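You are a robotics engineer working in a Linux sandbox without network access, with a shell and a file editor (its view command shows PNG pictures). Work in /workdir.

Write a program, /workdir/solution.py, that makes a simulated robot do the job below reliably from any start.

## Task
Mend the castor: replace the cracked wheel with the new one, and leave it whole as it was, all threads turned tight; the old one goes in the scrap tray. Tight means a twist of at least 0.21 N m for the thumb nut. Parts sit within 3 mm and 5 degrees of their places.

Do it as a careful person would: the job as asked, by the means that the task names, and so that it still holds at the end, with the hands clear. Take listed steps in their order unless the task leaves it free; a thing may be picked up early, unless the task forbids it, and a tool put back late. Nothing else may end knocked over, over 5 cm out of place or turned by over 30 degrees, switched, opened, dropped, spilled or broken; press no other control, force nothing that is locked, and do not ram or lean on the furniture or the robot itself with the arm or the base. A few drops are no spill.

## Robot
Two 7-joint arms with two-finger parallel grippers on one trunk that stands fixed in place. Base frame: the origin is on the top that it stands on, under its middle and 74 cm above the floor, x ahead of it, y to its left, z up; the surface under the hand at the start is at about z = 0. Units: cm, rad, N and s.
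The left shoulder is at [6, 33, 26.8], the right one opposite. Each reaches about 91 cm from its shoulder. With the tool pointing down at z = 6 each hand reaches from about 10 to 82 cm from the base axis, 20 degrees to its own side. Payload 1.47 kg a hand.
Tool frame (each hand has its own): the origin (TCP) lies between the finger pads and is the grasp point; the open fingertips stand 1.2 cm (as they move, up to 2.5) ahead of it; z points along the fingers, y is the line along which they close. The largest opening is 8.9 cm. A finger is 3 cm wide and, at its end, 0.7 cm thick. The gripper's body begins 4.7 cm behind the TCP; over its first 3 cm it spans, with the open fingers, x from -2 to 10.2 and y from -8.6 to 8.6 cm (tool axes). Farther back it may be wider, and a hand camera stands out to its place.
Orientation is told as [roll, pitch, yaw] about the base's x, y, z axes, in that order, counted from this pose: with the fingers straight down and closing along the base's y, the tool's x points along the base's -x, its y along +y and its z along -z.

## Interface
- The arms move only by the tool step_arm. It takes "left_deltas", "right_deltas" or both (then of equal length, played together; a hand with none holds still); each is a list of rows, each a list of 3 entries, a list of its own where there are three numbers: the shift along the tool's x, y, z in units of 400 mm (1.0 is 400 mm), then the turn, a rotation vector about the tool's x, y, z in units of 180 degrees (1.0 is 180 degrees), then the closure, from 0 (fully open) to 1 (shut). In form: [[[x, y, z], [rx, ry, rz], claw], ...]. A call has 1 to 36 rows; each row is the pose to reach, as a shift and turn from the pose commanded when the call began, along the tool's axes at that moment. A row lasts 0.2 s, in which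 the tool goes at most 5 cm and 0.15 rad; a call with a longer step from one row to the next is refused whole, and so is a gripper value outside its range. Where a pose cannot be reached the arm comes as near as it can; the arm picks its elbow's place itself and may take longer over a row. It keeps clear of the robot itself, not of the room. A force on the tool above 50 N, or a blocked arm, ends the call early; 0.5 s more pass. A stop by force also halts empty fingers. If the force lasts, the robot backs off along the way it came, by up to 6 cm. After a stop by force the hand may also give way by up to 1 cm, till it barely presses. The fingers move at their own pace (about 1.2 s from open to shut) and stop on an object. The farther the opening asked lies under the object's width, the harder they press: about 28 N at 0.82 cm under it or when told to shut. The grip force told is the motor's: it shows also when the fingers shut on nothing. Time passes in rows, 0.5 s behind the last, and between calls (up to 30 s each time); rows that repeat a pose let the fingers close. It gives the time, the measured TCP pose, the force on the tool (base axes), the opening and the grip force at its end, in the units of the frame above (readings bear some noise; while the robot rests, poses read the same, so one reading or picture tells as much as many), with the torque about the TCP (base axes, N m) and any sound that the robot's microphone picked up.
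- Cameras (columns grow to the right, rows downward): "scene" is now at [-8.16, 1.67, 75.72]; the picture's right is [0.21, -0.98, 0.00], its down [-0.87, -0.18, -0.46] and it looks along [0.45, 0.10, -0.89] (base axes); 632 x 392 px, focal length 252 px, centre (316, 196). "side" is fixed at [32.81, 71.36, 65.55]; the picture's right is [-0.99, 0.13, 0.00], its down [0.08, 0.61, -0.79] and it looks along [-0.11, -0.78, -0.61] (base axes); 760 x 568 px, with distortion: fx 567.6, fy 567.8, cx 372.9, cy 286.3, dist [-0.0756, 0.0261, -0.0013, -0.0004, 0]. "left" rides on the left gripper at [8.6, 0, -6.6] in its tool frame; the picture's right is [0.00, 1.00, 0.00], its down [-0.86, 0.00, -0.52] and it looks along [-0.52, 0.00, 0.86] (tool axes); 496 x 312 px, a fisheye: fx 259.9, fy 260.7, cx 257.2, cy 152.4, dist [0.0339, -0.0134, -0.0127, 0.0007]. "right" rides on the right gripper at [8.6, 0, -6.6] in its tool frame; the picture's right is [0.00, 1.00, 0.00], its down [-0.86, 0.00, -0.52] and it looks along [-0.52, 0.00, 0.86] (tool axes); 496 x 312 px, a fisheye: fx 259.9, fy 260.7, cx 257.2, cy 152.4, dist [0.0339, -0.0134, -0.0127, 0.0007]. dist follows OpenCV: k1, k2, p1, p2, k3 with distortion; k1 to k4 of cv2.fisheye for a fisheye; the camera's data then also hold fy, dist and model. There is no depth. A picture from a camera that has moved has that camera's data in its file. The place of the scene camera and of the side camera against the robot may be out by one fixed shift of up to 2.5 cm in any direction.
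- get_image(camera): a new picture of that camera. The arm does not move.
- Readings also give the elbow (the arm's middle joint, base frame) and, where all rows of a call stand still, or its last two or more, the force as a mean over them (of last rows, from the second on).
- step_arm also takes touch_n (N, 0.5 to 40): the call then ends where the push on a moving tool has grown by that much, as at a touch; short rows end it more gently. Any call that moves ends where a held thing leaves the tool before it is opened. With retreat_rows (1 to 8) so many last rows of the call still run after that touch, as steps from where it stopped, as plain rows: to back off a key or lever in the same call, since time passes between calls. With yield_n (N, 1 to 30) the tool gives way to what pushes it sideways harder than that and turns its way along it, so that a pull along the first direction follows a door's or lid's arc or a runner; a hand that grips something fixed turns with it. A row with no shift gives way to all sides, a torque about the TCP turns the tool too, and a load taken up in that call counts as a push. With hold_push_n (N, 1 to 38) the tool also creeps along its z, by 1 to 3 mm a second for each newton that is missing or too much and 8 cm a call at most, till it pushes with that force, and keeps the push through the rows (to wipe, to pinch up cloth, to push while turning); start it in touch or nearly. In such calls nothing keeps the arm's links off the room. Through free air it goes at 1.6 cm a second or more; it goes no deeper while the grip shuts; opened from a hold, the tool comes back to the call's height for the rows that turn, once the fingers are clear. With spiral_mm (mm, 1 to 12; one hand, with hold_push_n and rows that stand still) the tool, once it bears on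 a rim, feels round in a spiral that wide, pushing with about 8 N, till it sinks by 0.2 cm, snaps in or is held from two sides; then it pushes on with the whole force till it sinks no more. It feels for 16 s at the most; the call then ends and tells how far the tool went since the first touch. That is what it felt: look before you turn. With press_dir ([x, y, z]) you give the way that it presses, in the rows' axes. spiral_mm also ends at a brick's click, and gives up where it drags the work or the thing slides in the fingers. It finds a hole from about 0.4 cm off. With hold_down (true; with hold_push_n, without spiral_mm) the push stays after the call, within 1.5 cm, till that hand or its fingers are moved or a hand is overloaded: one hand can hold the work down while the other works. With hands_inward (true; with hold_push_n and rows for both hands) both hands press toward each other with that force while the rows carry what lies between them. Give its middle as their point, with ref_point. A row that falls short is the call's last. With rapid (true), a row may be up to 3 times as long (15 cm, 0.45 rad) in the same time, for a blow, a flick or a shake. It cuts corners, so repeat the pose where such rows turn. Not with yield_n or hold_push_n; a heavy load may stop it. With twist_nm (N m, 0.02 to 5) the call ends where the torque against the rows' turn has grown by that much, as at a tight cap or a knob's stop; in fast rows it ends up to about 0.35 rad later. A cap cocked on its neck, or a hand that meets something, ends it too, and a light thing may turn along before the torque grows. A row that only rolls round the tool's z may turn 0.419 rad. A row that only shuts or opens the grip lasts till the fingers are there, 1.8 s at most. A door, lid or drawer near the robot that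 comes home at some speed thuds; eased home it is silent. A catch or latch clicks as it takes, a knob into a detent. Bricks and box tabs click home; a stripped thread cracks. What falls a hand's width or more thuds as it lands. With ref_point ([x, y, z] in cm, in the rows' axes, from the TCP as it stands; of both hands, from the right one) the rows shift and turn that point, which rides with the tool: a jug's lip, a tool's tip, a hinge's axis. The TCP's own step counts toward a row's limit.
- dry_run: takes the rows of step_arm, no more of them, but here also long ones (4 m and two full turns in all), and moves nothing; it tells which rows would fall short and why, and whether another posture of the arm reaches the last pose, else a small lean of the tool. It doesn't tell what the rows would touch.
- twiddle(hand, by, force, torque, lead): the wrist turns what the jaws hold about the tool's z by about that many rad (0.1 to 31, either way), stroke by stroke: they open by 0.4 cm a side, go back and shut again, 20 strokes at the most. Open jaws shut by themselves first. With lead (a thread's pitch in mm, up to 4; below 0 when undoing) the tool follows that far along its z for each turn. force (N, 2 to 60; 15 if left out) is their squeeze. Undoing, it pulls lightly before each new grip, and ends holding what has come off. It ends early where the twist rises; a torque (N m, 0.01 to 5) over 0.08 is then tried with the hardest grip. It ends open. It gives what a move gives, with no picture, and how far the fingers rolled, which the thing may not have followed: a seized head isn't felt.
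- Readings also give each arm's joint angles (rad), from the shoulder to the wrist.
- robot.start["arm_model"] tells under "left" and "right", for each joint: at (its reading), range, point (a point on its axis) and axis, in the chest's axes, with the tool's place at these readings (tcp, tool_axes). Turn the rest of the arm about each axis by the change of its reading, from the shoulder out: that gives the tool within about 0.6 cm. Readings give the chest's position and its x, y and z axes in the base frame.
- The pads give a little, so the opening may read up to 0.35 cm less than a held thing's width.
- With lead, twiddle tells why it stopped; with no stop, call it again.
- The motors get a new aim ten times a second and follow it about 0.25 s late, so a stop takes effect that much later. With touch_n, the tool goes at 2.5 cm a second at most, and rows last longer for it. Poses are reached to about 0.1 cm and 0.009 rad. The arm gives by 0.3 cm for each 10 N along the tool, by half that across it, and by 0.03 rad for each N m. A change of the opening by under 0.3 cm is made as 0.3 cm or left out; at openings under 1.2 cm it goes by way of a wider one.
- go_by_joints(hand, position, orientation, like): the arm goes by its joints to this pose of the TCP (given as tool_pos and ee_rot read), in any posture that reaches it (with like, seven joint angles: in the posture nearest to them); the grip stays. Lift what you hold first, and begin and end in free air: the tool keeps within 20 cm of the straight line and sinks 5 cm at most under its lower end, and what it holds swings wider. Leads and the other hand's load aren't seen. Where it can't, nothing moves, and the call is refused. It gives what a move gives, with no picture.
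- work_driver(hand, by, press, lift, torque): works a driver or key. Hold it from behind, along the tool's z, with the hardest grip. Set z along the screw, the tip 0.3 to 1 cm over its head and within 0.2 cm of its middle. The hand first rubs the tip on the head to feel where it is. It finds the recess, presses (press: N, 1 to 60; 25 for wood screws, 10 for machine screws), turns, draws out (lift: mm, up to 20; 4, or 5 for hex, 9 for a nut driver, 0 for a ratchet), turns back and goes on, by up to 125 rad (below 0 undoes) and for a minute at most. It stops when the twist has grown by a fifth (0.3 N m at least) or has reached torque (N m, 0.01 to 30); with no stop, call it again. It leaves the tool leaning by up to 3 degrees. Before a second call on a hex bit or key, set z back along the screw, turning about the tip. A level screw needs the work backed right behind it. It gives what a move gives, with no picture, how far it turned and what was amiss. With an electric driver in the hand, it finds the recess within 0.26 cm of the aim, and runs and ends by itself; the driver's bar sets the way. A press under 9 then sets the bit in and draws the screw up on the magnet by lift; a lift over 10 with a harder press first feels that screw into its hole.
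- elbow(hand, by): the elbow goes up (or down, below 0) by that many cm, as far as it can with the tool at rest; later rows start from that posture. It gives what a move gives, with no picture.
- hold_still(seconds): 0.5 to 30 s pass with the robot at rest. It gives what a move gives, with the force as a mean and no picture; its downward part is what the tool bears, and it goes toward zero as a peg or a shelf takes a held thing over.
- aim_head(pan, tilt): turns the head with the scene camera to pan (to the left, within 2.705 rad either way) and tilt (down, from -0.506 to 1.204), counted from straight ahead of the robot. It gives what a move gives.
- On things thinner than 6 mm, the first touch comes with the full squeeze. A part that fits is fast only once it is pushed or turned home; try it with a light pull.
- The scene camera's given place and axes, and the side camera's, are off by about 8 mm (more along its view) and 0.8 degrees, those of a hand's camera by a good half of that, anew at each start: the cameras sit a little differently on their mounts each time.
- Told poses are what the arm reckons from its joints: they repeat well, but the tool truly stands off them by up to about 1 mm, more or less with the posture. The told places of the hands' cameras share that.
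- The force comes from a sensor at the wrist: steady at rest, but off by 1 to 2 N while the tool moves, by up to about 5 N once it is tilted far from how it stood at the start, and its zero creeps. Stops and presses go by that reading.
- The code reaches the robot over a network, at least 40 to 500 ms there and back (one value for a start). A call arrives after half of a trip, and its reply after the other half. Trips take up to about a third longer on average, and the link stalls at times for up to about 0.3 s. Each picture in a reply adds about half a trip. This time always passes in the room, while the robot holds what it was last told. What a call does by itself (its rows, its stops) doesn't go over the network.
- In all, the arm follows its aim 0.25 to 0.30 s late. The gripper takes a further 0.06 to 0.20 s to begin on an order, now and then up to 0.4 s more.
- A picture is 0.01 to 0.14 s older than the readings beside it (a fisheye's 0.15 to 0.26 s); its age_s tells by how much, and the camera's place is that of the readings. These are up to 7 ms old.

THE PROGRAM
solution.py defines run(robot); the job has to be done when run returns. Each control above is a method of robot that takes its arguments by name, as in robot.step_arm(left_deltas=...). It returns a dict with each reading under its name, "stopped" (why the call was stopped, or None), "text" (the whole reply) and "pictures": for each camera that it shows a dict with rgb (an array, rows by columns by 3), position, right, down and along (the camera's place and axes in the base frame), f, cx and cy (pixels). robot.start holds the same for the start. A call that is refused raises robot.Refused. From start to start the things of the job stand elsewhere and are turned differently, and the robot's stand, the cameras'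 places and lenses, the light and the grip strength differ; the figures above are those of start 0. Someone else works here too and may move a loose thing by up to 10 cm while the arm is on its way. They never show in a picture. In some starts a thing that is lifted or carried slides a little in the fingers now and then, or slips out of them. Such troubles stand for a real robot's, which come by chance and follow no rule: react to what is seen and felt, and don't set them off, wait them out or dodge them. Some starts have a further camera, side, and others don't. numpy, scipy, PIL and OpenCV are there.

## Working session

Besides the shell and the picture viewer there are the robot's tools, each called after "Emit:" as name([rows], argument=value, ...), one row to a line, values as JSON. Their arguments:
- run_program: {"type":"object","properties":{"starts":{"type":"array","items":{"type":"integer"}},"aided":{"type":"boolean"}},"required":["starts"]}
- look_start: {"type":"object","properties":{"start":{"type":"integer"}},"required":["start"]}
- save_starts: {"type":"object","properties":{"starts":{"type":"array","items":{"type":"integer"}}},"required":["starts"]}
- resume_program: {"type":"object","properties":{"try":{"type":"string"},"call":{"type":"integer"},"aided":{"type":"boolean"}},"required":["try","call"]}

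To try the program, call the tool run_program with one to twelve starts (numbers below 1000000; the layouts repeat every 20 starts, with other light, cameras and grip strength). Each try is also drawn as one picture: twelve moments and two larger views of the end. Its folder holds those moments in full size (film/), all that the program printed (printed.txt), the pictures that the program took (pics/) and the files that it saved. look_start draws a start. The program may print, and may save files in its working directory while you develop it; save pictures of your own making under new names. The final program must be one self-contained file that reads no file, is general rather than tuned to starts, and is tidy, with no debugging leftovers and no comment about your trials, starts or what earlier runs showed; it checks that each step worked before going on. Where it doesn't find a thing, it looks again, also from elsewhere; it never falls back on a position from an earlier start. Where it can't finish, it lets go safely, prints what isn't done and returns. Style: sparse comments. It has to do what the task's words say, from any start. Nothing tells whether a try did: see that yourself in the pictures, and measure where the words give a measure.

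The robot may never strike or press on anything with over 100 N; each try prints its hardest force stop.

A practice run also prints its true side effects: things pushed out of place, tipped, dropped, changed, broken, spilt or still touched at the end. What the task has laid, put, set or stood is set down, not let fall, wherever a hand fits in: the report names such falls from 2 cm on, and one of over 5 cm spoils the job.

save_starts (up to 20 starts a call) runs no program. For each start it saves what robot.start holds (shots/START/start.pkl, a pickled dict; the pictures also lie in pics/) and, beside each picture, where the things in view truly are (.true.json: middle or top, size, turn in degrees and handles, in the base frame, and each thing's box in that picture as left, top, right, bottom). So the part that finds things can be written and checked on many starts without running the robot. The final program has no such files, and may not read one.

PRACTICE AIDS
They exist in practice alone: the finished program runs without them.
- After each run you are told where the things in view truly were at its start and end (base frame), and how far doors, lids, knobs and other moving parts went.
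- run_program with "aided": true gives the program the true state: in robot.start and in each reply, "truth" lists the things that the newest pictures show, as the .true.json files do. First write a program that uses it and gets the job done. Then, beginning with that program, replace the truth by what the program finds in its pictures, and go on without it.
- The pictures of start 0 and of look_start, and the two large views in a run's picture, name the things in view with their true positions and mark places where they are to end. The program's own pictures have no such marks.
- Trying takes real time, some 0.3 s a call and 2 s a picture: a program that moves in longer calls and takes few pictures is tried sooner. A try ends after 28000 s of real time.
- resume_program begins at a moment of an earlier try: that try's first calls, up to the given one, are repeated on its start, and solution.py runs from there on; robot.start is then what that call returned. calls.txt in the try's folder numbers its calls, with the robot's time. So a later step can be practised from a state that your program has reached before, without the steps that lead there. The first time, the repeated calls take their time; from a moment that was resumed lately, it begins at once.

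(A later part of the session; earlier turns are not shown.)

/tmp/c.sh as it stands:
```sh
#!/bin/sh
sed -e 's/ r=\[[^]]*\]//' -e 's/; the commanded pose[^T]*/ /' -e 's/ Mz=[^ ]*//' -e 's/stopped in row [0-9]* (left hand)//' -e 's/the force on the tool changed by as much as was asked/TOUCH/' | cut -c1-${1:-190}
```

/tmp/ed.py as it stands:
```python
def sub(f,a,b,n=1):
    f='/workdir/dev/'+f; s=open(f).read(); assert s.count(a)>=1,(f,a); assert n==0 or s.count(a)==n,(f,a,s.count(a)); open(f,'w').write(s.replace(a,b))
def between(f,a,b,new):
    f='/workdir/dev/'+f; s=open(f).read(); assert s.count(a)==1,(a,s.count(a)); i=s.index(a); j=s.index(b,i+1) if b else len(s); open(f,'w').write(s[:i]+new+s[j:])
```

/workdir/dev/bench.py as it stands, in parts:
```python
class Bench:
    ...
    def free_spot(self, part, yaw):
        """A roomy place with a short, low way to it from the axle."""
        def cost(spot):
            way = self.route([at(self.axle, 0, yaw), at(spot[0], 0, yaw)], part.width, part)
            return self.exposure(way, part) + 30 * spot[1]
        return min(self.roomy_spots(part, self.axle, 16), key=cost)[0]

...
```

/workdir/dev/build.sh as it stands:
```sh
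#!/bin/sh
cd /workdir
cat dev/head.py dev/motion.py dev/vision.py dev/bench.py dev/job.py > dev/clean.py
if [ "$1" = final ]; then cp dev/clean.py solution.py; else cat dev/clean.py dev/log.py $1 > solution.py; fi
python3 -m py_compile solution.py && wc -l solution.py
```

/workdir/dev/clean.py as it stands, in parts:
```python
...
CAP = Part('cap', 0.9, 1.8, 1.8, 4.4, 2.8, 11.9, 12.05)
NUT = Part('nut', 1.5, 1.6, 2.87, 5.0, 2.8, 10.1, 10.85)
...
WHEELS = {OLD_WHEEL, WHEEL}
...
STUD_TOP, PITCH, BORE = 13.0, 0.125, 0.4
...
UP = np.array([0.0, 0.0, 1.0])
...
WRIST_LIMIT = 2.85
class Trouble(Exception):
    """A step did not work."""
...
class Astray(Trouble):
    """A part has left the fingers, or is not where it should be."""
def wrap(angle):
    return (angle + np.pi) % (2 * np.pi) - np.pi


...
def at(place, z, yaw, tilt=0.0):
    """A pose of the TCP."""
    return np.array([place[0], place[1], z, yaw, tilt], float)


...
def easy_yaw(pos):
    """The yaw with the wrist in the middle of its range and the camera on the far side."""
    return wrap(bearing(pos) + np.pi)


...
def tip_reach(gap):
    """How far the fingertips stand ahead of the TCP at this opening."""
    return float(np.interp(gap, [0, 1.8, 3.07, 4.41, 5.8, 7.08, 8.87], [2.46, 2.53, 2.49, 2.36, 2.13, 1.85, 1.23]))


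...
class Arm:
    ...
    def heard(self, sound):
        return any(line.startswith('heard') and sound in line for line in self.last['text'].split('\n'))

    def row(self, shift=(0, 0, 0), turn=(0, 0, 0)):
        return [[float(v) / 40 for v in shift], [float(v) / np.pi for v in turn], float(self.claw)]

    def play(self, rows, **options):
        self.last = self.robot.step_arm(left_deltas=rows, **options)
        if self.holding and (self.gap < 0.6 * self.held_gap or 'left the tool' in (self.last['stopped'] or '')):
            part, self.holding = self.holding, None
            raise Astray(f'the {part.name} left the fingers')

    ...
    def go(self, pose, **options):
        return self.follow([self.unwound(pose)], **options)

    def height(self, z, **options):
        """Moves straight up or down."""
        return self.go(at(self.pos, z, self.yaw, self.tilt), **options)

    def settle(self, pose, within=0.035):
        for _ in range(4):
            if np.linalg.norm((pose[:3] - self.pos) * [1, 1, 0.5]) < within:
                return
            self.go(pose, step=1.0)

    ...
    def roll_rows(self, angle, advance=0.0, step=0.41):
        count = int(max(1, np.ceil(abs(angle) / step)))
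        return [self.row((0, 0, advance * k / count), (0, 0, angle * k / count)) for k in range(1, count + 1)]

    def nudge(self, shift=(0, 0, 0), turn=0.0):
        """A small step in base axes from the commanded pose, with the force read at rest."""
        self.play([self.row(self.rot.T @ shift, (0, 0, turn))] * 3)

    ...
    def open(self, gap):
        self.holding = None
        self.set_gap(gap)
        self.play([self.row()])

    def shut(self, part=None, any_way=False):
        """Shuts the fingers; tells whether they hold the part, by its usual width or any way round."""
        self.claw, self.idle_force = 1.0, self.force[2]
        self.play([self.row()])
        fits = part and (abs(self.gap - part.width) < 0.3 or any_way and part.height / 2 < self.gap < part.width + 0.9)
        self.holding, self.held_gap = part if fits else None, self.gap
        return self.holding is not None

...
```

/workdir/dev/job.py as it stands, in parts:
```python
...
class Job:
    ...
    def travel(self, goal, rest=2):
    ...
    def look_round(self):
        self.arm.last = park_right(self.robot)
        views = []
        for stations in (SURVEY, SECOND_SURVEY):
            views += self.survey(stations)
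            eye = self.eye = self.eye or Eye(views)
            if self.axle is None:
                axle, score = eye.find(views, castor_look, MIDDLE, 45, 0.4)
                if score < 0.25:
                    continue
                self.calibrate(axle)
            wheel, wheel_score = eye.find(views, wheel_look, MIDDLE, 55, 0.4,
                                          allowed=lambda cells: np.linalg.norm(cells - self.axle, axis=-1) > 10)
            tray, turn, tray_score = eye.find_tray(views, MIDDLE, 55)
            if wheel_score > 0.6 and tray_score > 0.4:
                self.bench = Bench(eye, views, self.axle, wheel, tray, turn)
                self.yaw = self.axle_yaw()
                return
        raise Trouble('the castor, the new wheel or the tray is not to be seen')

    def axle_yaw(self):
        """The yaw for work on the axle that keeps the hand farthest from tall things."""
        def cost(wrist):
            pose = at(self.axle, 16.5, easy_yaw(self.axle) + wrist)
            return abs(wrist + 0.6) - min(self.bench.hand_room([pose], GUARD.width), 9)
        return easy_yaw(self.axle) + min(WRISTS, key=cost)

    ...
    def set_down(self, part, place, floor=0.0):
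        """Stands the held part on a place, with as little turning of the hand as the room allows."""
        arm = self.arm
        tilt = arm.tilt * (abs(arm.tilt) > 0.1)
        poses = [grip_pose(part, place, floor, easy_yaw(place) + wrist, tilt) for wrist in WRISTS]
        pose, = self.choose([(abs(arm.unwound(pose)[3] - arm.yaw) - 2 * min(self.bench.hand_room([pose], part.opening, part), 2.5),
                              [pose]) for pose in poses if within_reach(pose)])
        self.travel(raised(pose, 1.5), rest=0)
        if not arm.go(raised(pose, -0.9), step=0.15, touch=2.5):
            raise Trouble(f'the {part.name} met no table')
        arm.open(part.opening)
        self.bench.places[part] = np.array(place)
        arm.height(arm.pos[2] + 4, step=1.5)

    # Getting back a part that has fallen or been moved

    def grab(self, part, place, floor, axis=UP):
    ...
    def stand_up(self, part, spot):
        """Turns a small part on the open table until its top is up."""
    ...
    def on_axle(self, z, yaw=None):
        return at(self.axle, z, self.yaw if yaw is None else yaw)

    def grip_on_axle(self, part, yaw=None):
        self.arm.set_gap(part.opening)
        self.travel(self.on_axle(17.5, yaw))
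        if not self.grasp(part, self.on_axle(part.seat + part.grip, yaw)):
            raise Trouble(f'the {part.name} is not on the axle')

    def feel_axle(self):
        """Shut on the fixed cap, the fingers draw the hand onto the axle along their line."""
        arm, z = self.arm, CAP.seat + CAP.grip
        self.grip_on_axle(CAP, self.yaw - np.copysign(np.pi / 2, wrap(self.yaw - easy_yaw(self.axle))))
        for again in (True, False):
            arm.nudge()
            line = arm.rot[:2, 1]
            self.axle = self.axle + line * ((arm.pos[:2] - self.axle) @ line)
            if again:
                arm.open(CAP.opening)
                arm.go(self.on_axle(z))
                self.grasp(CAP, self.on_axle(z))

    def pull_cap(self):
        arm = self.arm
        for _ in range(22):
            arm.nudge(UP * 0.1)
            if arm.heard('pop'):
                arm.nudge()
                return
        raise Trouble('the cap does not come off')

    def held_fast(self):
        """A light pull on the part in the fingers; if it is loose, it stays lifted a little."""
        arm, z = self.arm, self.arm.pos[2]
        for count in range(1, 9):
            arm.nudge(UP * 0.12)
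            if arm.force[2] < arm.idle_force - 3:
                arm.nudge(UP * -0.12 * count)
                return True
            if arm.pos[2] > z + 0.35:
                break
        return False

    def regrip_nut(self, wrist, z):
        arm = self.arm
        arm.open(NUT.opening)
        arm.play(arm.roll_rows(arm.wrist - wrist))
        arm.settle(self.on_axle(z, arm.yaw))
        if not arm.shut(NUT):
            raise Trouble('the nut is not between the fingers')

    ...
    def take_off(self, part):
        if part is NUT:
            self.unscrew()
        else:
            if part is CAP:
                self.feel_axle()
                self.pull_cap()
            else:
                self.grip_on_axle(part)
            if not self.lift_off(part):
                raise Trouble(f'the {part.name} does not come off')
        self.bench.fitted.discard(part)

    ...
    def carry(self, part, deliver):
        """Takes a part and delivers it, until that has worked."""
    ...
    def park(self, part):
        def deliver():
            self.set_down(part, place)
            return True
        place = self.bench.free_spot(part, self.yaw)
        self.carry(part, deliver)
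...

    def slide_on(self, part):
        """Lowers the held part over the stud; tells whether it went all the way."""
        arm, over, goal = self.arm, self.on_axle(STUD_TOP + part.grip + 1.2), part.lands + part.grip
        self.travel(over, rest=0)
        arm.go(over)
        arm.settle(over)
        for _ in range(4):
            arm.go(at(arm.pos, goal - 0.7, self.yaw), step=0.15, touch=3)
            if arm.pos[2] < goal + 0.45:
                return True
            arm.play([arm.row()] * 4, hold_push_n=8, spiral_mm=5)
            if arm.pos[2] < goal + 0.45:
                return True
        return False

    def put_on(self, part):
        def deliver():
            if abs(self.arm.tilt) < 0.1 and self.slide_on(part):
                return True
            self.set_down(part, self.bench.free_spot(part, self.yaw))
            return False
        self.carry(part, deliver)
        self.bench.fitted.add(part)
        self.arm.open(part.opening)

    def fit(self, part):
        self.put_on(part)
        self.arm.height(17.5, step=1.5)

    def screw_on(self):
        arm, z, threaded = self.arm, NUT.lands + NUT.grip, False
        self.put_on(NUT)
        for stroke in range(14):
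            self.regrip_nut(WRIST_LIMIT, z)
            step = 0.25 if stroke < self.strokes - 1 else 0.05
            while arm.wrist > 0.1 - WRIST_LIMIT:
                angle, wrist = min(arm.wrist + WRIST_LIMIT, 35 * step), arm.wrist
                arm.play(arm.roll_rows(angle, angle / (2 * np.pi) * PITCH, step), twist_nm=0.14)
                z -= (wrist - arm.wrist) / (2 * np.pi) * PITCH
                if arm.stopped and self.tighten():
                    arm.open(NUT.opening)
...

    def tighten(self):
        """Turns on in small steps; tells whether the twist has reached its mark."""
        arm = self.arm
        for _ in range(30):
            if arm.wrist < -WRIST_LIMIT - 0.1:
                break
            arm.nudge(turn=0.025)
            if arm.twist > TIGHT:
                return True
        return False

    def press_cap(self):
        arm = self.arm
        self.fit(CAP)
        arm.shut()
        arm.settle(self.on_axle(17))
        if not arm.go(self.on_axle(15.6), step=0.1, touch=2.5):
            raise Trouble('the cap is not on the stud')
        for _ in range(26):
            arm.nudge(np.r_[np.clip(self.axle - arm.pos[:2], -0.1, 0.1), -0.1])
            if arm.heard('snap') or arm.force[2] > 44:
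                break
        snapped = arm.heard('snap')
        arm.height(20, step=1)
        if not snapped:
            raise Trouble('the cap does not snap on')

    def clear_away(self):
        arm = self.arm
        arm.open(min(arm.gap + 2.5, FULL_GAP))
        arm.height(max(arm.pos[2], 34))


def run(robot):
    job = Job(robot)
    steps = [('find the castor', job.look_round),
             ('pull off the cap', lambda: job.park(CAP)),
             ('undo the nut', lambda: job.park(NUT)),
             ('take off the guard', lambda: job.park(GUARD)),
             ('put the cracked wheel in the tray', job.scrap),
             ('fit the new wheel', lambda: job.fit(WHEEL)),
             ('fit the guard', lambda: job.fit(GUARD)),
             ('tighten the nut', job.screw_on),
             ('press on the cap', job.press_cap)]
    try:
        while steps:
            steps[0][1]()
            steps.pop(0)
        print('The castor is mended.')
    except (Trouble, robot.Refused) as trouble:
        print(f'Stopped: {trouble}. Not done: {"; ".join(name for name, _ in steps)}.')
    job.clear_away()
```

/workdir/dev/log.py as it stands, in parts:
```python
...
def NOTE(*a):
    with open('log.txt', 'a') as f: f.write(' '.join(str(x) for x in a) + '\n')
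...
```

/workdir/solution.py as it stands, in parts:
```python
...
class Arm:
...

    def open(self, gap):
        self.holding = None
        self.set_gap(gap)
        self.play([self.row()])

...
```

```bash
cd /workdir && for d in runs/03[345]_start*; do grep -B1 "= tighten -> True" $d/log.txt | head -1 | grep -o " p=\[[^]]*\]" | sed 's/.*, //; s/\]//'; done | sort -n | tr '\n' ' '; cat > /tmp/e.py <<'E'
exec(open('/tmp/ed.py').read())
sub('job.py','''                self.yaw = self.axle_yaw()
                return
''','''                self.yaw = self.axle_yaw()
                return self.feel_axle()
''')
sub('job.py','''        """Stands the held part on a place, with as little turning of the hand as the room allows."""''',
'''        """Stands the held part on a place; tells whether it touched down at the height that its grip leads to expect."""''')
sub('job.py','''            raise Trouble(f'the {part.name} met no table')
        arm.open(part.opening)
        self.bench.places[part] = np.array(place)
        arm.height(arm.pos[2] + 4, step=1.5)
''','''            raise Trouble(f'the {part.name} met no table')
        excess = arm.pos[2] - pose[2]
        arm.open(part.opening)
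        self.bench.places[part] = np.array(place)
        arm.height(arm.pos[2] + 4, step=1.5)
        return -0.1 < excess < 0.35
''')
sub('job.py',"raise Trouble(f'the {part.name} is not on the axle')","raise Astray(f'the {part.name} is not on the axle')")
sub('job.py',"raise Trouble('the nut is not between the fingers')","raise Astray('the nut is not between the fingers')")
between('job.py','    def feel_axle(','    def held_fast(','''    def feel_axle(self):
        """Shut on the fixed cap, the fingers draw the hand onto the axle along their line."""
        arm = self.arm
        for yaw in (self.yaw - np.copysign(np.pi / 2, wrap(self.yaw - easy_yaw(self.axle))), self.yaw):
            self.grip_on_axle(CAP, yaw)
            arm.nudge()
            line = arm.rot[:2, 1]
            self.axle = self.axle + line * ((arm.pos[:2] - self.axle) @ line)
            arm.open(CAP.opening)

    def pull_cap(self):
        arm = self.arm
        for _ in range(22):
            arm.nudge(UP * 0.1)
            if arm.heard('pop') or arm.pos[2] > CAP.seat + CAP.grip + 0.8:
                arm.nudge()
                return
        raise Trouble('the cap does not come off')

''')
sub('job.py','''            if part is CAP:
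                self.feel_axle()
                self.pull_cap()
            else:
                self.grip_on_axle(part)
''','''            self.grip_on_axle(part)
            if part is CAP:
                self.pull_cap()
''')
sub('job.py','''            self.set_down(part, place)
            return True
''','''            if not self.set_down(part, place):
                self.stand_up(part, place)
            return True
''')
between('job.py','    def slide_on(','    def tighten(','''    def slide_on(self, part):
        """Lowers the held part over the stud; tells whether it came to rest where it should."""
        arm, over, goal = self.arm, self.on_axle(STUD_TOP + part.grip + 1.2), part.lands + part.grip
        self.travel(over, rest=0)
        arm.go(over)
        arm.settle(over)
        for _ in range(4):
            if not arm.go(at(arm.pos, goal - 0.6, self.yaw), step=0.15, touch=3):
                return False
            if arm.pos[2] >= goal + 0.45:
                arm.play([arm.row()] * 4, hold_push_n=8, spiral_mm=5)
            if arm.pos[2] < goal + 0.45:
                return arm.pos[2] > goal - 0.5
        return False

    def fit(self, part, fasten=lambda: True):
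        """Puts a part on the axle and fastens it; where that fails, it is set down and taken up afresh."""
        def deliver():
            if abs(self.arm.tilt) < 0.1 and self.slide_on(part):
                self.bench.fitted.add(part)
                self.arm.open(part.opening)
                if fasten():
                    return True
                self.take_off(part)
            spot = self.bench.free_spot(part, self.yaw)
            self.set_down(part, spot)
            if part not in WHEELS:
                self.stand_up(part, spot)
            return False
        self.carry(part, deliver)
        self.arm.height(18, step=1.5)

    def screw_nut(self):
        """Tells whether the nut took the thread and got tight down on the guard."""
        arm, z, home, threaded = self.arm, NUT.lands + NUT.grip, NUT.seat + NUT.grip, False
        for stroke in range(14):
            self.regrip_nut(WRIST_LIMIT, z)
            step = 0.25 if stroke < self.strokes - 1 else 0.05
            while arm.wrist > 0.1 - WRIST_LIMIT:
                angle, wrist = min(arm.wrist + WRIST_LIMIT, 35 * step), arm.wrist
                arm.play(arm.roll_rows(angle, angle / (2 * np.pi) * PITCH, step), twist_nm=0.14)
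                z -= (wrist - arm.wrist) / (2 * np.pi) * PITCH
                if arm.stopped and self.tighten():
                    arm.open(NUT.opening)
                    return z < home + 0.3
            z = max(z, home - 0.1)
            threaded = threaded or self.held_fast()
            if stroke == 3 and not threaded:
                break
        arm.open(NUT.opening)
        return False

''')
between('job.py','    def press_cap(','    def clear_away(','''    def press_cap(self):
        """Presses the cap with the shut fingertips, unless it sits askew; tells whether it snapped on."""
        arm, top = self.arm, CAP.lands + CAP.height + tip_reach(0)
        arm.height(17.5, step=1.5)
        arm.shut()
        arm.settle(self.on_axle(17))
        if arm.go(self.on_axle(top - 0.7), step=0.1, touch=2.5) and arm.pos[2] < top + 0.15:
            for _ in range(26):
                arm.nudge(np.r_[np.clip(self.axle - arm.pos[:2], -0.1, 0.1), -0.1])
                if arm.heard('snap') or np.linalg.norm(arm.force) > 42:
                    break
        snapped = arm.heard('snap')
        arm.height(18, step=1)
        return snapped

''')
sub('job.py',"('tighten the nut', job.screw_on)","('tighten the nut', lambda: job.fit(NUT, job.screw_nut))")
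sub('job.py',"('press on the cap', job.press_cap)","('press on the cap', lambda: job.fit(CAP, job.press_cap))")
E
python3 /tmp/e.py && cat > dev/ex20.py <<'E'


_job_run = run
def run(robot):
    """Makes the first fastening of the nut and of the cap fail, to practise taking them off again."""
    screw, press = Job.screw_nut, Job.press_cap
    seen = set()
    def screw_nut(self):
        if NUT in seen: return screw(self)
        seen.add(NUT); NOTE('! injected nut failure')
        if int(self.axle[1] * 100) % 2: screw(self)
        return False
    def press_cap(self):
        if CAP in seen: return press(self)
        seen.add(CAP); NOTE('! injected cap failure')
        if int(self.axle[0] * 100) % 2: press(self)
        return False
    Job.screw_nut, Job.press_cap = screw_nut, press_cap
    _job_run(robot)
E
dev/build.sh dev/ex20.py
```

```text
12.79 12.88 12.89 12.89 12.9 12.9 12.91 12.91 12.92 12.92 12.92 12.92 12.93 12.93 12.93 12.94 12.94 12.95 12.95 12.95 12.95 12.95 12.95 12.96 12.96 12.97 12.97 12.98 12.98 12.98 12.98 12.99 12.99 12.99 13.01 1448 solution.py
```

Emit:
run_program(starts=[1004,61,12,18], aided=true)

```text
start 1004: the program ran to its end; ended at 743 s after 417 calls; force stops 0; side effects: none; picture: runs/036_start1004/film.png
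truly, at the start (base frame, cm): new wheel middle [32.2, -22.6, 1.8], turned -144.0 degrees; thread guard middle [32.9, 10.1, 9.6], turned -90.0 degrees; thumb nut middle [32.9, 10.1, 10.9], turned -90.0 degrees; axle cap middle [32.9, 10.1, 12.8], turned -90.0 degrees; cracked wheel middle [32.9, 10.1, 7.2], turned -90.0 degrees; castor scrap top [32.9, 40.1, 0.4], turned -90.0 degrees; leaflet middle [59.3, -2.4, 13.3], turned -82.0 degrees; scrap tray middle [32.9, 40.1, 2.0], turned -90.0 degrees
truly, at the end (base frame, cm): new wheel middle [32.9, 10.2, 7.2], turned 172.0 degrees; thread guard middle [33.0, 10.1, 9.6], turned 150.0 degrees; thumb nut middle [32.9, 10.1, 10.9], turned 178.0 degrees; axle cap middle [32.9, 10.1, 12.8], turned 155.0 degrees; cracked wheel middle [32.9, 39.9, 2.2], turned -80.0 degrees; castor scrap top [32.9, 40.1, 0.4], turned -90.0 degrees; leaflet middle [59.3, -2.4, 13.3], turned -82.0 degrees; scrap tray middle [32.9, 40.1, 2.0], turned -90.0 degrees
The castor is mended.

start 61: the program ran to its end; ended at 1217 s after 664 calls; force stops 0; side effects: none; picture: runs/036_start61/film.png
truly, at the start (base frame, cm): new wheel middle [42.8, -23.0, 1.8], turned -162.0 degrees; thread guard middle [32.9, -4.9, 9.6], turned -90.0 degrees; thumb nut middle [32.9, -4.9, 10.9], turned -90.0 degrees; axle cap middle [32.9, -4.9, 12.8], turned -90.0 degrees; cracked wheel middle [32.9, -4.9, 7.2], turned -90.0 degrees; castor scrap top [32.9, 25.1, 0.4], turned -90.0 degrees; leaflet middle [62.4, -17.5, 13.3], turned -90.0 degrees; scrap tray middle [32.9, 25.1, 2.0], turned -90.0 degrees
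truly, at the end (base frame, cm): new wheel middle [32.9, -4.9, 7.2], turned 161.0 degrees; thread guard middle [32.9, -5.0, 9.6], turned -124.0 degrees; thumb nut middle [32.9, -4.9, 10.9], turned -109.0 degrees; axle cap middle [32.9, -4.9, 12.8], turned -67.0 degrees; cracked wheel middle [32.9, 24.8, 2.2], turned -86.0 degrees; castor scrap top [32.9, 25.1, 0.4], turned -90.0 degrees; leaflet middle [62.4, -17.5, 13.3], turned -90.0 degrees; scrap tray middle [32.9, 25.1, 2.0], turned -90.0 degrees
The castor is mended.

start 12: the program ran to its end; ended at 759 s after 415 calls; force stops 0; side effects: none; picture: runs/036_start12/film.png
truly, at the start (base frame, cm): new wheel middle [28.1, -27.6, 1.8], turned 8.0 degrees; thread guard middle [22.9, -4.9, 9.6], turned -90.0 degrees; thumb nut middle [22.9, -4.9, 10.9], turned -90.0 degrees; axle cap middle [22.9, -4.9, 12.8], turned -90.0 degrees; cracked wheel middle [22.9, -4.9, 7.2], turned -90.0 degrees; castor scrap top [22.9, 25.1, 0.4], turned -90.0 degrees; leaflet middle [52.2, -21.2, 13.3], turned -94.0 degrees; scrap tray middle [22.9, 25.1, 2.0], turned -90.0 degrees
truly, at the end (base frame, cm): new wheel middle [22.9, -5.0, 7.2], turned 47.0 degrees; thread guard middle [22.9, -4.9, 9.6], turned -112.0 degrees; thumb nut middle [22.9, -4.9, 10.9], turned -45.0 degrees; axle cap middle [22.9, -4.9, 12.8], turned -56.0 degrees; cracked wheel middle [22.7, 24.8, 2.2], turned -83.0 degrees; castor scrap top [22.9, 25.1, 0.4], turned -90.0 degrees; leaflet middle [52.2, -21.2, 13.3], turned -94.0 degrees; scrap tray middle [22.9, 25.1, 2.0], turned -90.0 degrees
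The castor is mended.

start 18: the program ran to its end; ended at 1112 s after 574 calls; force stops 0; side effects: none; picture: runs/036_start18/film.png
truly, at the start (base frame, cm): new wheel middle [32.2, -25.8, 1.8], turned -115.0 degrees; thread guard middle [27.9, -9.9, 9.6], turned -90.0 degrees; thumb nut middle [27.9, -9.9, 10.9], turned -90.0 degrees; axle cap middle [27.9, -9.9, 12.8], turned -90.0 degrees; cracked wheel middle [27.9, -9.9, 7.2], turned -90.0 degrees; castor scrap top [27.9, 20.1, 0.4], turned -90.0 degrees; leaflet middle [52.5, -16.5, 13.3], turned -92.0 degrees; scrap tray middle [27.9, 20.1, 2.0], turned -90.0 degrees
truly, at the end (base frame, cm): new wheel middle [27.9, -9.9, 7.2], turned -159.0 degrees; thread guard middle [27.9, -9.9, 9.6], turned 166.0 degrees; thumb nut middle [27.9, -9.9, 10.9], turned -153.0 degrees; axle cap middle [27.9, -9.9, 12.8], turned -175.0 degrees; cracked wheel middle [28.0, 20.0, 2.2], turned -87.0 degrees; castor scrap top [28.0, 20.1, 0.4], turned -90.0 degrees; leaflet middle [52.5, -16.5, 13.3], turned -92.0 degrees; scrap tray middle [28.0, 20.1, 2.0], turned -90.0 degrees
The castor is mended.
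```

```bash
cd /workdir && for s in 1004 61 12 18; do echo "== $s"; grep -o "^! inj.*\|left the tool.*\|= slide_on -> False\|= set_down -> False\|= screw_nut -> .*\|= press_cap -> .*\|= inspect.*\|heard: .*\|Astray('the.*\|# unscrew" runs/036_start$s/log.txt | uniq | cut -c1-60 | tr '\n' ';'; echo; done; sed -n '/^#* feel_axle/,/# lift_off cap/p' runs/036_start12/log.txt | /tmp/c.sh 150
```

```text
== 1004
heard: pop T:axle cap[33.0, 10.1, 13.4]t0y-90.0;# unscrew;! injected nut failure;# unscrew;= set_down -> False;= inspect -> ([ 37.1  -15.98],[0. 0. 1.]);= screw_nut -> True;! injected cap failure;heard: snap T:axle cap[32.9, 10.1, 12.8]t0y-147.0;= press_cap -> True;heard: pop T:axle cap[32.9, 10.1, 13.5]t0y-148.0;= inspect -> ([37.07 -7.04],[0. 0. 1.]);heard: snap T:axle cap[32.9, 10.1, 12.8]t0y155.0;= press_cap -> True;
== 61
heard: pop T:axle cap[32.9, -4.9, 13.3]t0y-90.0;# unscrew;= set_down -> False;= inspect -> ([ 21.9  -19.14],[0. 0. 1.]);left the tool; the commanded pose is now the measured one T:;Astray('the new wheel left the fingers');Astray('the new wheel is not as it was left');! injected nut failure;= screw_nut -> True;# unscrew;= inspect -> ([ 21.96 -19.11],[0. 0. 1.]);= screw_nut -> True;! injected cap failure;heard: snap T:axle cap[32.9, -4.9, 12.8]t1y-78.0;= press_cap -> True;heard: pop T:axle cap[32.9, -4.9, 13.5]t0y-78.0;= inspect -> ([ 31.   -21.95],[0. 0. 1.]);heard: snap T:axle cap[32.9, -4.9, 12.8]t0y-67.0;= press_cap -> True;
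== 12
heard: pop T:axle cap[22.9, -4.9, 13.5]t0y-91.0;# unscrew;! injected nut failure;# unscrew;= set_down -> False;= inspect -> ([ 28.06 -21.94],[0. 0. 1.]);= screw_nut -> True;! injected cap failure;= inspect -> ([ 28.03 -22.04],[0. 0. 1.]);heard: snap T:axle cap[22.9, -4.9, 12.8]t0y-56.0;= press_cap -> True;
== 18
heard: pop T:axle cap[27.9, -9.9, 13.5]t0y-90.0;# unscrew;Astray('the new wheel is not as it was left');! injected nut failure;= screw_nut -> True;# unscrew;= set_down -> False;= inspect -> ([ 27.95 -25.01],[0. 0. 1.]);= screw_nut -> True;! injected cap failure;= set_down -> False;= inspect -> ([ 27.86 -25.06],[0. 0. 1.]);heard: snap T:axle cap[27.9, -9.9, 12.8]t0y-175.0;= press_cap -> True;
## feel_axle
### grip_on_axle cap 0.42
  [27] t=53 n=10 p=[22.97, -4.79, 17.5] F=[-0.1, -0.2, 0.3] gap=4.36 j7=-1.552 j3=-0.143 j5=-0.026 ez=56.5  
#### grasp cap [22.89 -4.85 14.7   0.42  0.  ]
  [28] t=55 n=6 p=[22.92, -4.86, 14.71] F=[0.1, 0.0, 0.1] gap=4.36 j7=-1.559 j3=-0.14 j5=-0.012 ez=56.41 {'touch_n': 7} 
  [29] t=57 n=1 p=[22.91, -4.84, 14.72] F=[-0.4, 1.0, 0.4] gap=1.76 j7=-1.559 j3=-0.14 j5=-0.014 ez=56.41  
==== grasp -> True
  [30] t=58 n=3 p=[22.91, -4.84, 14.73] F=[-0.4, 1.6, 0.4] gap=1.76 j7=-1.559 j3=-0.14 j5=-0.014 ez=56.41  
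  [31] t=60 n=1 p=[22.92, -4.88, 14.75] F=[0.1, -0.3, 0.0] gap=4.44 j7=-1.559 j3=-0.14 j5=-0.014 ez=56.39  
### grip_on_axle cap 1.99
  [32] t=63 n=15 p=[22.86, -4.85, 18.02] F=[0.1, 0.1, 0.0] gap=4.44 j7=-0.003 j3=0.002 j5=0.0 ez=56.5  
#### grasp cap [22.89 -4.85 14.7   1.99  0.  ]
  [33] t=65 n=7 p=[22.87, -4.81, 14.72] F=[0.1, -0.1, 0.2] gap=4.44 j7=0.003 j3=0.007 j5=-0.002 ez=56.41 {'touch_n': 7} 
  [34] t=67 n=1 p=[22.86, -4.86, 14.77] F=[-0.6, -0.8, 0.1] gap=1.76 j7=0.01 j3=0.01 j5=-0.007 ez=56.4  
==== grasp -> True
  [35] t=68 n=3 p=[22.86, -4.86, 14.77] F=[-0.8, -0.9, 0.4] gap=1.76 j7=0.009 j3=0.009 j5=-0.007 ez=56.4  
  [36] t=70 n=1 p=[22.88, -4.84, 14.75] F=[0.0, 0.0, 0.1] gap=4.44 j7=0.009 j3=0.009 j5=-0.007 ez=56.4  
# park cap
== free_spot -> [40. 14.]
## carry cap deliver
### take cap
#### take_off cap
##### grip_on_axle cap
  [37] t=71 n=4 p=[22.87, -4.88, 18.04] F=[0.1, -0.2, 0.1] gap=4.44 j7=0.009 j3=-0.113 j5=-0.009 ez=56.51  
###### grasp cap [22.86 -4.86 14.7   1.99  0.  ]
  [38] t=73 n=7 p=[22.9, -4.86, 14.65] F=[0.2, -0.1, -0.1] gap=4.44 j7=0.012 j3=-0.105 j5=-0.012 ez=56.4 {'touch_n': 7} 
  [39] t=75 n=1 p=[22.9, -4.88, 14.67] F=[-0.3, 0.2, 0.6] gap=1.76 j7=0.01 j3=-0.105 j5=-0.012 ez=56.4  
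====== grasp -> True
##### pull_cap
  [40] t=77 n=3 p=[22.89, -4.88, 14.67] F=[0.8, -1.6, -2.2] gap=1.76 j7=0.012 j3=-0.105 j5=-0.012 ez=56.4  
  [41] t=78 n=3 p=[22.89, -4.88, 14.68] F=[0.9, -1.8, -5.3] gap=1.76 j7=0.01 j3=-0.105 j5=-0.01 ez=56.4  
  [42] t=80 n=3 p=[22.89, -4.88, 14.68] F=[1.2, -2.9, -7.8] gap=1.76 j7=0.009 j3=-0.105 j5=-0.009 ez=56.4  
  [43] t=81 n=3 p=[22.89, -4.88, 14.69] F=[1.8, -3.8, -9.7] gap=1.76 j7=0.009 j3=-0.105 j5=-0.009 ez=56.4  
  [44] t=82 n=3 p=[22.89, -4.86, 14.7] F=[2.0, -4.8, -11.5] gap=1.76 j7=0.01 j3=-0.105 j5=-0.009 ez=56.39  
  [45] t=84 n=3 p=[22.89, -4.86, 14.72] F=[2.5, -5.9, -13.9] gap=1.76 j7=0.01 j3=-0.103 j5=-0.01 ez=56.39  
  [46] t=85 n=3 p=[22.88, -4.86, 14.73] F=[2.6, -5.7, -13.9] gap=1.76 j7=0.01 j3=-0.103 j5=-0.012 ez=56.39  
  [47] t=87 n=3 p=[22.87, -4.85, 15.47] F=[0.0, -0.1, -0.1] gap=1.76 j7=0.012 j3=-0.103 j5=-0.012 ez=56.41  heard: pop T:axle cap[22.9, -4.9, 13.5]t0y
  [48] t=88 n=3 p=[22.87, -4.85, 15.48] F=[0.1, -0.2, 0.1] gap=1.76 j7=0.012 j3=-0.103 j5=-0.012 ez=56.39  
##### lift_off cap
```

```bash
cd /workdir && dev/build.sh final && cat > /tmp/lint.py <<'E'
import ast,re,collections
s=open('/workdir/solution.py').read(); t=ast.parse(s)
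words=collections.Counter(re.findall(r'[A-Za-z_]\w*',s))
names=set()
for n in ast.walk(t):
    if isinstance(n,(ast.FunctionDef,ast.ClassDef)): names.add(n.name)
    if isinstance(n,ast.Name) and isinstance(n.ctx,ast.Store): names.add(n.id)
    if isinstance(n,ast.Attribute) and isinstance(n.ctx,ast.Store): names.add(n.attr)
    if isinstance(n,ast.alias): names.add(n.asname or n.name)
print('once:',[n for n in names if words[n]<2])
for f in ast.walk(t):
    if isinstance(f,ast.FunctionDef):
        st={n.id for n in ast.walk(f) if isinstance(n,ast.Name) and isinstance(n.ctx,ast.Store)}|{a.arg for a in f.args.args}
        ld={n.id for n in ast.walk(f) if isinstance(n,ast.Name) and isinstance(n.ctx,ast.Load)}
        if st-ld-{'_','self'}: print(f.name,st-ld-{'_','self'})
print('longest',max(map(len,s.split('\n'))),sum(len(l)>125 for l in s.split('\n')), 'truth' in s, 'open(' in s.replace('.open(','').replace('def open(',''))
E
python3 /tmp/lint.py
```

```text
1368 solution.py
once: ['run']
find_pose {'score'}
longest 131 11 False False
```

Emit:
run_program(starts=[100,201,302,403,504,605,706,807,908,1109,1215,1316])

```text
start 100: the program ran to its end; ended at 750 s after 424 calls; force stops 0; side effects: none; picture: runs/037_start100/film.png
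truly, at the start (base frame, cm): new wheel middle [30.7, -20.8, 1.8], turned 149.0 degrees; thread guard middle [32.9, -4.9, 9.6], turned -90.0 degrees; thumb nut middle [32.9, -4.9, 10.9], turned -90.0 degrees; axle cap middle [32.9, -4.9, 12.8], turned -90.0 degrees; cracked wheel middle [32.9, -4.9, 7.2], turned -90.0 degrees; castor scrap top [32.9, 25.1, 0.4], turned -90.0 degrees; leaflet middle [55.0, -25.1, 13.3], turned -80.0 degrees; scrap tray middle [32.9, 25.1, 2.0], turned -90.0 degrees
truly, at the end (base frame, cm): new wheel middle [32.9, -4.8, 7.2], turned 102.0 degrees; thread guard middle [32.9, -4.9, 9.6], turned 169.0 degrees; thumb nut middle [32.9, -4.9, 10.9], turned -85.0 degrees; axle cap middle [32.9, -4.9, 12.8], turned -167.0 degrees; cracked wheel middle [33.0, 25.3, 2.2], turned -85.0 degrees; leaflet middle [55.0, -25.1, 13.3], turned -80.0 degrees; scrap tray middle [32.9, 25.1, 2.0], turned -90.0 degrees
The castor is mended.

start 201: the program ran to its end; ended at 819 s after 398 calls; force stops 0; side effects: none; picture: runs/037_start201/film.png
truly, at the start (base frame, cm): new wheel middle [42.8, -22.9, 1.8], turned -162.0 degrees; thread guard middle [32.9, -4.9, 9.6], turned -90.0 degrees; thumb nut middle [32.9, -4.9, 10.9], turned -90.0 degrees; axle cap middle [32.9, -4.9, 12.8], turned -90.0 degrees; cracked wheel middle [32.9, -4.9, 7.2], turned -90.0 degrees; castor scrap top [32.9, 25.1, 0.4], turned -90.0 degrees; scrap tray middle [32.9, 25.1, 2.0], turned -90.0 degrees; leaflet middle [62.4, -17.5, 13.3], turned -90.0 degrees
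truly, at the end (base frame, cm): new wheel middle [32.8, -4.9, 7.2], turned -143.0 degrees; thread guard middle [32.9, -4.9, 9.6], turned -124.0 degrees; thumb nut middle [32.9, -4.9, 10.9], turned 65.0 degrees; axle cap middle [32.9, -4.9, 12.8], turned -75.0 degrees; cracked wheel middle [33.2, 24.8, 2.2], turned -86.0 degrees; castor scrap top [32.9, 25.1, 0.4], turned -90.0 degrees; leaflet middle [62.4, -17.5, 13.3], turned -90.0 degrees; scrap tray middle [32.9, 25.1, 2.0], turned -90.0 degrees
The castor is mended.

start 302: the program ran to its end; ended at 617 s after 328 calls; force stops 0; side effects: none; picture: runs/037_start302/film.png
truly, at the start (base frame, cm): new wheel middle [33.2, -20.5, 1.8], turned -167.0 degrees; thread guard middle [27.9, -4.9, 9.6], turned -90.0 degrees; thumb nut middle [27.9, -4.9, 10.9], turned -90.0 degrees; axle cap middle [27.9, -4.9, 12.8], turned -90.0 degrees; cracked wheel middle [27.9, -4.9, 7.2], turned -90.0 degrees; castor scrap top [27.9, 25.1, 0.4], turned -90.0 degrees; scrap tray middle [27.9, 25.1, 2.0], turned -90.0 degrees; leaflet middle [56.4, -15.3, 13.3], turned -96.0 degrees
truly, at the end (base frame, cm): new wheel middle [27.9, -4.8, 7.2], turned -164.0 degrees; thread guard middle [27.9, -4.8, 9.6], turned -146.0 degrees; thumb nut middle [27.9, -4.9, 10.9], turned -35.0 degrees; axle cap middle [27.9, -4.9, 12.8], turned -134.0 degrees; cracked wheel middle [28.0, 24.8, 2.2], turned -106.0 degrees; castor scrap top [27.9, 25.1, 0.4], turned -90.0 degrees; leaflet middle [56.4, -15.3, 13.3], turned -96.0 degrees; scrap tray middle [27.9, 25.1, 2.0], turned -90.0 degrees
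The castor is mended.

start 403: the program ran to its end; ended at 645 s after 346 calls; force stops 0; side effects: none; picture: runs/037_start403/film.png
truly, at the start (base frame, cm): new wheel middle [31.2, -38.5, 1.8], turned -40.0 degrees; thread guard middle [32.9, -4.9, 9.6], turned -90.0 degrees; thumb nut middle [32.9, -4.9, 10.9], turned -90.0 degrees; axle cap middle [32.9, -4.9, 12.8], turned -90.0 degrees; cracked wheel middle [32.9, -4.9, 7.2], turned -90.0 degrees; castor scrap top [32.9, 25.1, 0.4], turned -90.0 degrees; leaflet middle [55.2, -29.2, 13.3], turned -90.0 degrees; scrap tray middle [32.9, 25.1, 2.0], turned -90.0 degrees
truly, at the end (base frame, cm): new wheel middle [32.9, -4.9, 7.2], turned -172.0 degrees; thread guard middle [32.9, -4.9, 9.6], turned 157.0 degrees; thumb nut middle [32.9, -4.9, 10.9], turned -106.0 degrees; axle cap middle [32.9, -4.9, 12.8], turned -156.0 degrees; cracked wheel middle [32.8, 24.8, 2.2], turned -86.0 degrees; castor scrap top [32.9, 25.1, 0.4], turned -90.0 degrees; leaflet middle [55.2, -29.2, 13.3], turned -90.0 degrees; scrap tray middle [32.9, 25.1, 2.0], turned -90.0 degrees
The castor is mended.

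start 504: the program ran to its end; ended at 622 s after 311 calls; force stops 0; side effects: none; picture: runs/037_start504/film.png
truly, at the start (base frame, cm): new wheel middle [32.2, -22.6, 1.8], turned -144.0 degrees; thread guard middle [32.9, 10.1, 9.6], turned -90.0 degrees; thumb nut middle [32.9, 10.1, 10.9], turned -90.0 degrees; axle cap middle [32.9, 10.1, 12.8], turned -90.0 degrees; cracked wheel middle [32.9, 10.1, 7.2], turned -90.0 degrees; castor scrap top [32.9, 40.1, 0.4], turned -90.0 degrees; leaflet middle [59.3, -2.4, 13.3], turned -82.0 degrees; scrap tray middle [32.9, 40.1, 2.0], turned -90.0 degrees
truly, at the end (base frame, cm): new wheel middle [32.9, 10.1, 7.2], turned 173.0 degrees; thread guard middle [32.9, 10.1, 9.6], turned -124.0 degrees; thumb nut middle [32.9, 10.1, 10.9], turned -133.0 degrees; axle cap middle [32.9, 10.1, 12.8], turned -146.0 degrees; cracked wheel middle [33.1, 39.9, 2.2], turned -80.0 degrees; castor scrap top [32.9, 40.1, 0.4], turned -90.0 degrees; leaflet middle [59.3, -2.4, 13.3], turned -82.0 degrees; scrap tray middle [32.9, 40.1, 2.0], turned -90.0 degrees
The castor is mended.

start 605: the program ran to its end; ended at 720 s after 356 calls; force stops 0; side effects: none; picture: runs/037_start605/film.png
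truly, at the start (base frame, cm): new wheel middle [11.9, -14.4, 1.8], turned 117.0 degrees; thread guard middle [27.9, -4.9, 9.6], turned -90.0 degrees; thumb nut middle [27.9, -4.9, 10.9], turned -90.0 degrees; axle cap middle [27.9, -4.9, 12.8], turned -90.0 degrees; cracked wheel middle [27.9, -4.9, 7.2], turned -90.0 degrees; castor scrap top [27.9, 25.1, 0.4], turned -90.0 degrees; leaflet middle [50.2, -23.0, 13.3], turned -92.0 degrees; scrap tray middle [27.9, 25.1, 2.0], turned -90.0 degrees
truly, at the end (base frame, cm): new wheel middle [28.0, -4.9, 7.2], turned -35.0 degrees; thread guard middle [27.9, -4.9, 9.6], turned 158.0 degrees; thumb nut middle [27.9, -4.9, 10.9], turned -83.0 degrees; axle cap middle [27.9, -4.9, 12.8], turned -111.0 degrees; cracked wheel middle [28.1, 24.8, 2.2], turned -84.0 degrees; castor scrap top [27.9, 25.1, 0.4], turned -90.0 degrees; leaflet middle [50.2, -23.0, 13.3], turned -92.0 degrees; scrap tray middle [27.9, 25.1, 2.0], turned -90.0 degrees
The castor is mended.

start 706: the program ran to its end; ended at 910 s after 500 calls; force stops 0; side effects: none; picture: runs/037_start706/film.png
truly, at the start (base frame, cm): new wheel middle [36.8, -16.4, 1.8], turned -138.0 degrees; thread guard middle [32.9, 5.1, 9.6], turned -90.0 degrees; thumb nut middle [32.9, 5.1, 10.9], turned -90.0 degrees; axle cap middle [32.9, 5.1, 12.8], turned -90.0 degrees; cracked wheel middle [32.9, 5.1, 7.2], turned -90.0 degrees; castor scrap top [32.9, 35.1, 0.4], turned -90.0 degrees; leaflet middle [63.3, -12.1, 13.3], turned -90.0 degrees; scrap tray middle [32.9, 35.1, 2.0], turned -90.0 degrees
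truly, at the end (base frame, cm): new wheel middle [32.9, 5.1, 7.2], turned -127.0 degrees; thread guard middle [32.9, 5.1, 9.6], turned -148.0 degrees; thumb nut middle [32.9, 5.1, 10.9], turned -55.0 degrees; axle cap middle [32.9, 5.1, 12.8], turned -106.0 degrees; cracked wheel middle [32.8, 35.2, 2.2], turned -85.0 degrees; castor scrap top [32.9, 35.1, 0.4], turned -90.0 degrees; leaflet middle [63.3, -12.1, 13.3], turned -90.0 degrees; scrap tray middle [32.9, 35.1, 2.0], turned -90.0 degrees
The castor is mended.

start 807: the program ran to its end; ended at 668 s after 321 calls; force stops 0; side effects: none; picture: runs/037_start807/film.png
truly, at the start (base frame, cm): new wheel middle [16.1, -6.6, 1.8], turned 82.0 degrees; thread guard middle [27.9, 5.1, 9.6], turned -90.0 degrees; thumb nut middle [27.9, 5.1, 10.9], turned -90.0 degrees; axle cap middle [27.9, 5.1, 12.8], turned -90.0 degrees; cracked wheel middle [27.9, 5.1, 7.2], turned -90.0 degrees; castor scrap top [27.9, 35.1, 0.4], turned -90.0 degrees; scrap tray middle [27.9, 35.1, 2.0], turned -90.0 degrees; leaflet middle [51.1, -5.3, 13.3], turned -90.0 degrees
truly, at the end (base frame, cm): new wheel middle [27.9, 5.1, 7.2], turned 95.0 degrees; thread guard middle [27.9, 5.2, 9.6], turned 158.0 degrees; thumb nut middle [27.9, 5.1, 10.9], turned -129.0 degrees; axle cap middle [27.9, 5.1, 12.8], turned -134.0 degrees; cracked wheel middle [28.0, 34.8, 2.2], turned -78.0 degrees; castor scrap top [27.9, 35.1, 0.4], turned -90.0 degrees; leaflet middle [51.1, -5.3, 13.3], turned -90.0 degrees; scrap tray middle [27.9, 35.1, 2.0], turned -90.0 degrees
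The castor is mended.

start 908: the program ran to its end; ended at 831 s after 449 calls; force stops 0; side effects: none; picture: runs/037_start908/film.png
truly, at the start (base frame, cm): new wheel middle [30.6, -24.9, 1.8], turned 114.0 degrees; thread guard middle [32.9, -4.9, 9.6], turned -90.0 degrees; thumb nut middle [32.9, -4.9, 10.9], turned -90.0 degrees; axle cap middle [32.9, -4.9, 12.8], turned -90.0 degrees; cracked wheel middle [32.9, -4.9, 7.2], turned -90.0 degrees; castor scrap top [32.9, 25.1, 0.4], turned -90.0 degrees; leaflet middle [58.7, -6.4, 13.3], turned -88.0 degrees; scrap tray middle [32.9, 25.1, 2.0], turned -90.0 degrees
truly, at the end (base frame, cm): new wheel middle [32.9, -4.9, 7.2], turned 125.0 degrees; thread guard middle [32.9, -4.9, 9.6], turned -141.0 degrees; thumb nut middle [32.9, -4.9, 10.9], turned 0.0 degrees; axle cap middle [32.9, -4.9, 12.8], turned -67.0 degrees; cracked wheel middle [32.9, 25.2, 2.2], turned -86.0 degrees; castor scrap top [32.9, 25.1, 0.4], turned -90.0 degrees; leaflet middle [58.7, -6.4, 13.3], turned -88.0 degrees; scrap tray middle [32.9, 25.1, 2.0], turned -90.0 degrees
The castor is mended.

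start 1109: the program ran to its end; ended at 797 s after 395 calls; force stops 0; side effects: none; picture: runs/037_start1109/film.png
truly, at the start (base frame, cm): new wheel middle [29.8, -26.0, 1.8], turned 66.0 degrees; thread guard middle [32.9, -4.9, 9.6], turned -90.0 degrees; thumb nut middle [32.9, -4.9, 10.9], turned -90.0 degrees; axle cap middle [32.9, -4.9, 12.8], turned -90.0 degrees; cracked wheel middle [32.9, -4.9, 7.2], turned -90.0 degrees; castor scrap top [32.9, 25.1, 0.4], turned -90.0 degrees; scrap tray middle [32.9, 25.1, 2.0], turned -90.0 degrees; leaflet middle [59.3, -23.3, 13.3], turned -101.0 degrees
truly, at the end (base frame, cm): new wheel middle [32.9, -4.8, 7.2], turned 78.0 degrees; thread guard middle [32.9, -4.9, 9.6], turned -133.0 degrees; thumb nut middle [32.9, -4.9, 10.9], turned 108.0 degrees; axle cap middle [32.9, -4.9, 12.8], turned 33.0 degrees; cracked wheel middle [32.8, 24.8, 2.2], turned -86.0 degrees; castor scrap top [33.0, 25.1, 0.4], turned -90.0 degrees; leaflet middle [59.3, -23.3, 13.3], turned -101.0 degrees; scrap tray middle [33.0, 25.1, 2.0], turned -90.0 degrees
The castor is mended.

start 1215: the program ran to its end; ended at 595 s after 312 calls; force stops 0; side effects: none; picture: runs/037_start1215/film.png
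truly, at the start (base frame, cm): new wheel middle [20.7, -32.1, 1.8], turned 143.0 degrees; thread guard middle [27.9, 0.1, 9.6], turned -90.0 degrees; thumb nut middle [27.9, 0.1, 10.9], turned -90.0 degrees; axle cap middle [27.9, 0.1, 12.8], turned -90.0 degrees; cracked wheel middle [27.9, 0.1, 7.2], turned -90.0 degrees; castor scrap top [27.9, 30.1, 0.4], turned -90.0 degrees; leaflet middle [55.7, -6.0, 13.3], turned -88.0 degrees; scrap tray middle [27.9, 30.1, 2.0], turned -90.0 degrees
truly, at the end (base frame, cm): new wheel middle [27.8, 0.1, 7.2], turned 72.0 degrees; thread guard middle [27.9, 0.1, 9.6], turned -136.0 degrees; thumb nut middle [27.9, 0.1, 10.9], turned -13.0 degrees; axle cap middle [27.9, 0.1, 12.8], turned -79.0 degrees; cracked wheel middle [28.1, 29.6, 2.2], turned -84.0 degrees; castor scrap top [27.9, 30.1, 0.4], turned -90.0 degrees; leaflet middle [55.7, -6.0, 13.3], turned -88.0 degrees; scrap tray middle [27.9, 30.1, 2.0], turned -90.0 degrees
The castor is mended.

start 1316: the program ran to its end; ended at 633 s after 343 calls; force stops 0; side effects: none; picture: runs/037_start1316/film.png
truly, at the start (base frame, cm): new wheel middle [28.8, -25.8, 1.8], turned -156.0 degrees; thread guard middle [27.9, 0.1, 9.6], turned -90.0 degrees; thumb nut middle [27.9, 0.1, 10.9], turned -90.0 degrees; axle cap middle [27.9, 0.1, 12.8], turned -90.0 degrees; cracked wheel middle [27.9, 0.1, 7.2], turned -90.0 degrees; castor scrap top [27.9, 30.1, 0.4], turned -90.0 degrees; leaflet middle [54.2, -11.7, 13.3], turned -90.0 degrees; scrap tray middle [27.9, 30.1, 2.0], turned -90.0 degrees
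truly, at the end (base frame, cm): new wheel middle [27.9, 0.1, 7.2], turned -145.0 degrees; thread guard middle [27.9, 0.1, 9.6], turned -144.0 degrees; thumb nut middle [27.9, 0.1, 10.9], turned -46.0 degrees; axle cap middle [27.9, 0.1, 12.8], turned -79.0 degrees; cracked wheel middle [28.4, 29.9, 2.2], turned -97.0 degrees; castor scrap top [27.9, 30.2, 0.4], turned -90.0 degrees; leaflet middle [54.2, -11.7, 13.3], turned -90.0 degrees; scrap tray middle [27.9, 30.2, 2.0], turned -90.0 degrees
The castor is mended.
```

```bash
cd /workdir && ls runs/037_start706; sed -n '1,3p;300,303p' runs/037_start706/calls.txt | cut -c1-220; tail -4 runs/037_start706/calls.txt | cut -c1-220; ls runs/037_start706/film; for d in runs/037_start*; do echo -n "$(basename $d | cut -c10-): pics $(grep -c get_image $d/calls.txt) left $(grep -c 'left the tool' $d/calls.txt) spiral $(grep -c spiral $d/calls.txt); "; done
```

```text
calls.txt
film
film.png
pics
printed.txt
solution.py
1 1.3 s step_arm
2 3.1 s go_by_joints
3 8.3 s step_arm
300 557.1 s step_arm
301 557.4 s get_image
302 557.8 s dry_run
303 561.4 s step_arm
497 905.8 s step_arm
498 906.8 s step_arm
499 908.4 s step_arm
500 910.4 s step_arm
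00_0s.png
01_43s.png
02_69s.png
03_105s.png
04_154s.png
05_220s.png
06_279s.png
07_387s.png
08_537s.png
09_704s.png
10_781s.png
11_910s.png
100: pics 21 left 0 spiral 0; 1109: pics 28 left 0 spiral 0; 1215: pics 16 left 0 spiral 0; 1316: pics 16 left 0 spiral 0; 201: pics 32 left 0 spiral 0; 302: pics 16 left 0 spiral 0; 403: pics 17 left 0 spiral 0; 504: pics 16 left 0 spiral 0; 605: pics 30 left 0 spiral 0; 706: pics 60 left 0 spiral 0; 807: pics 17 left 0 spiral 0; 908: pics 49 left 0 spiral 0; 
```

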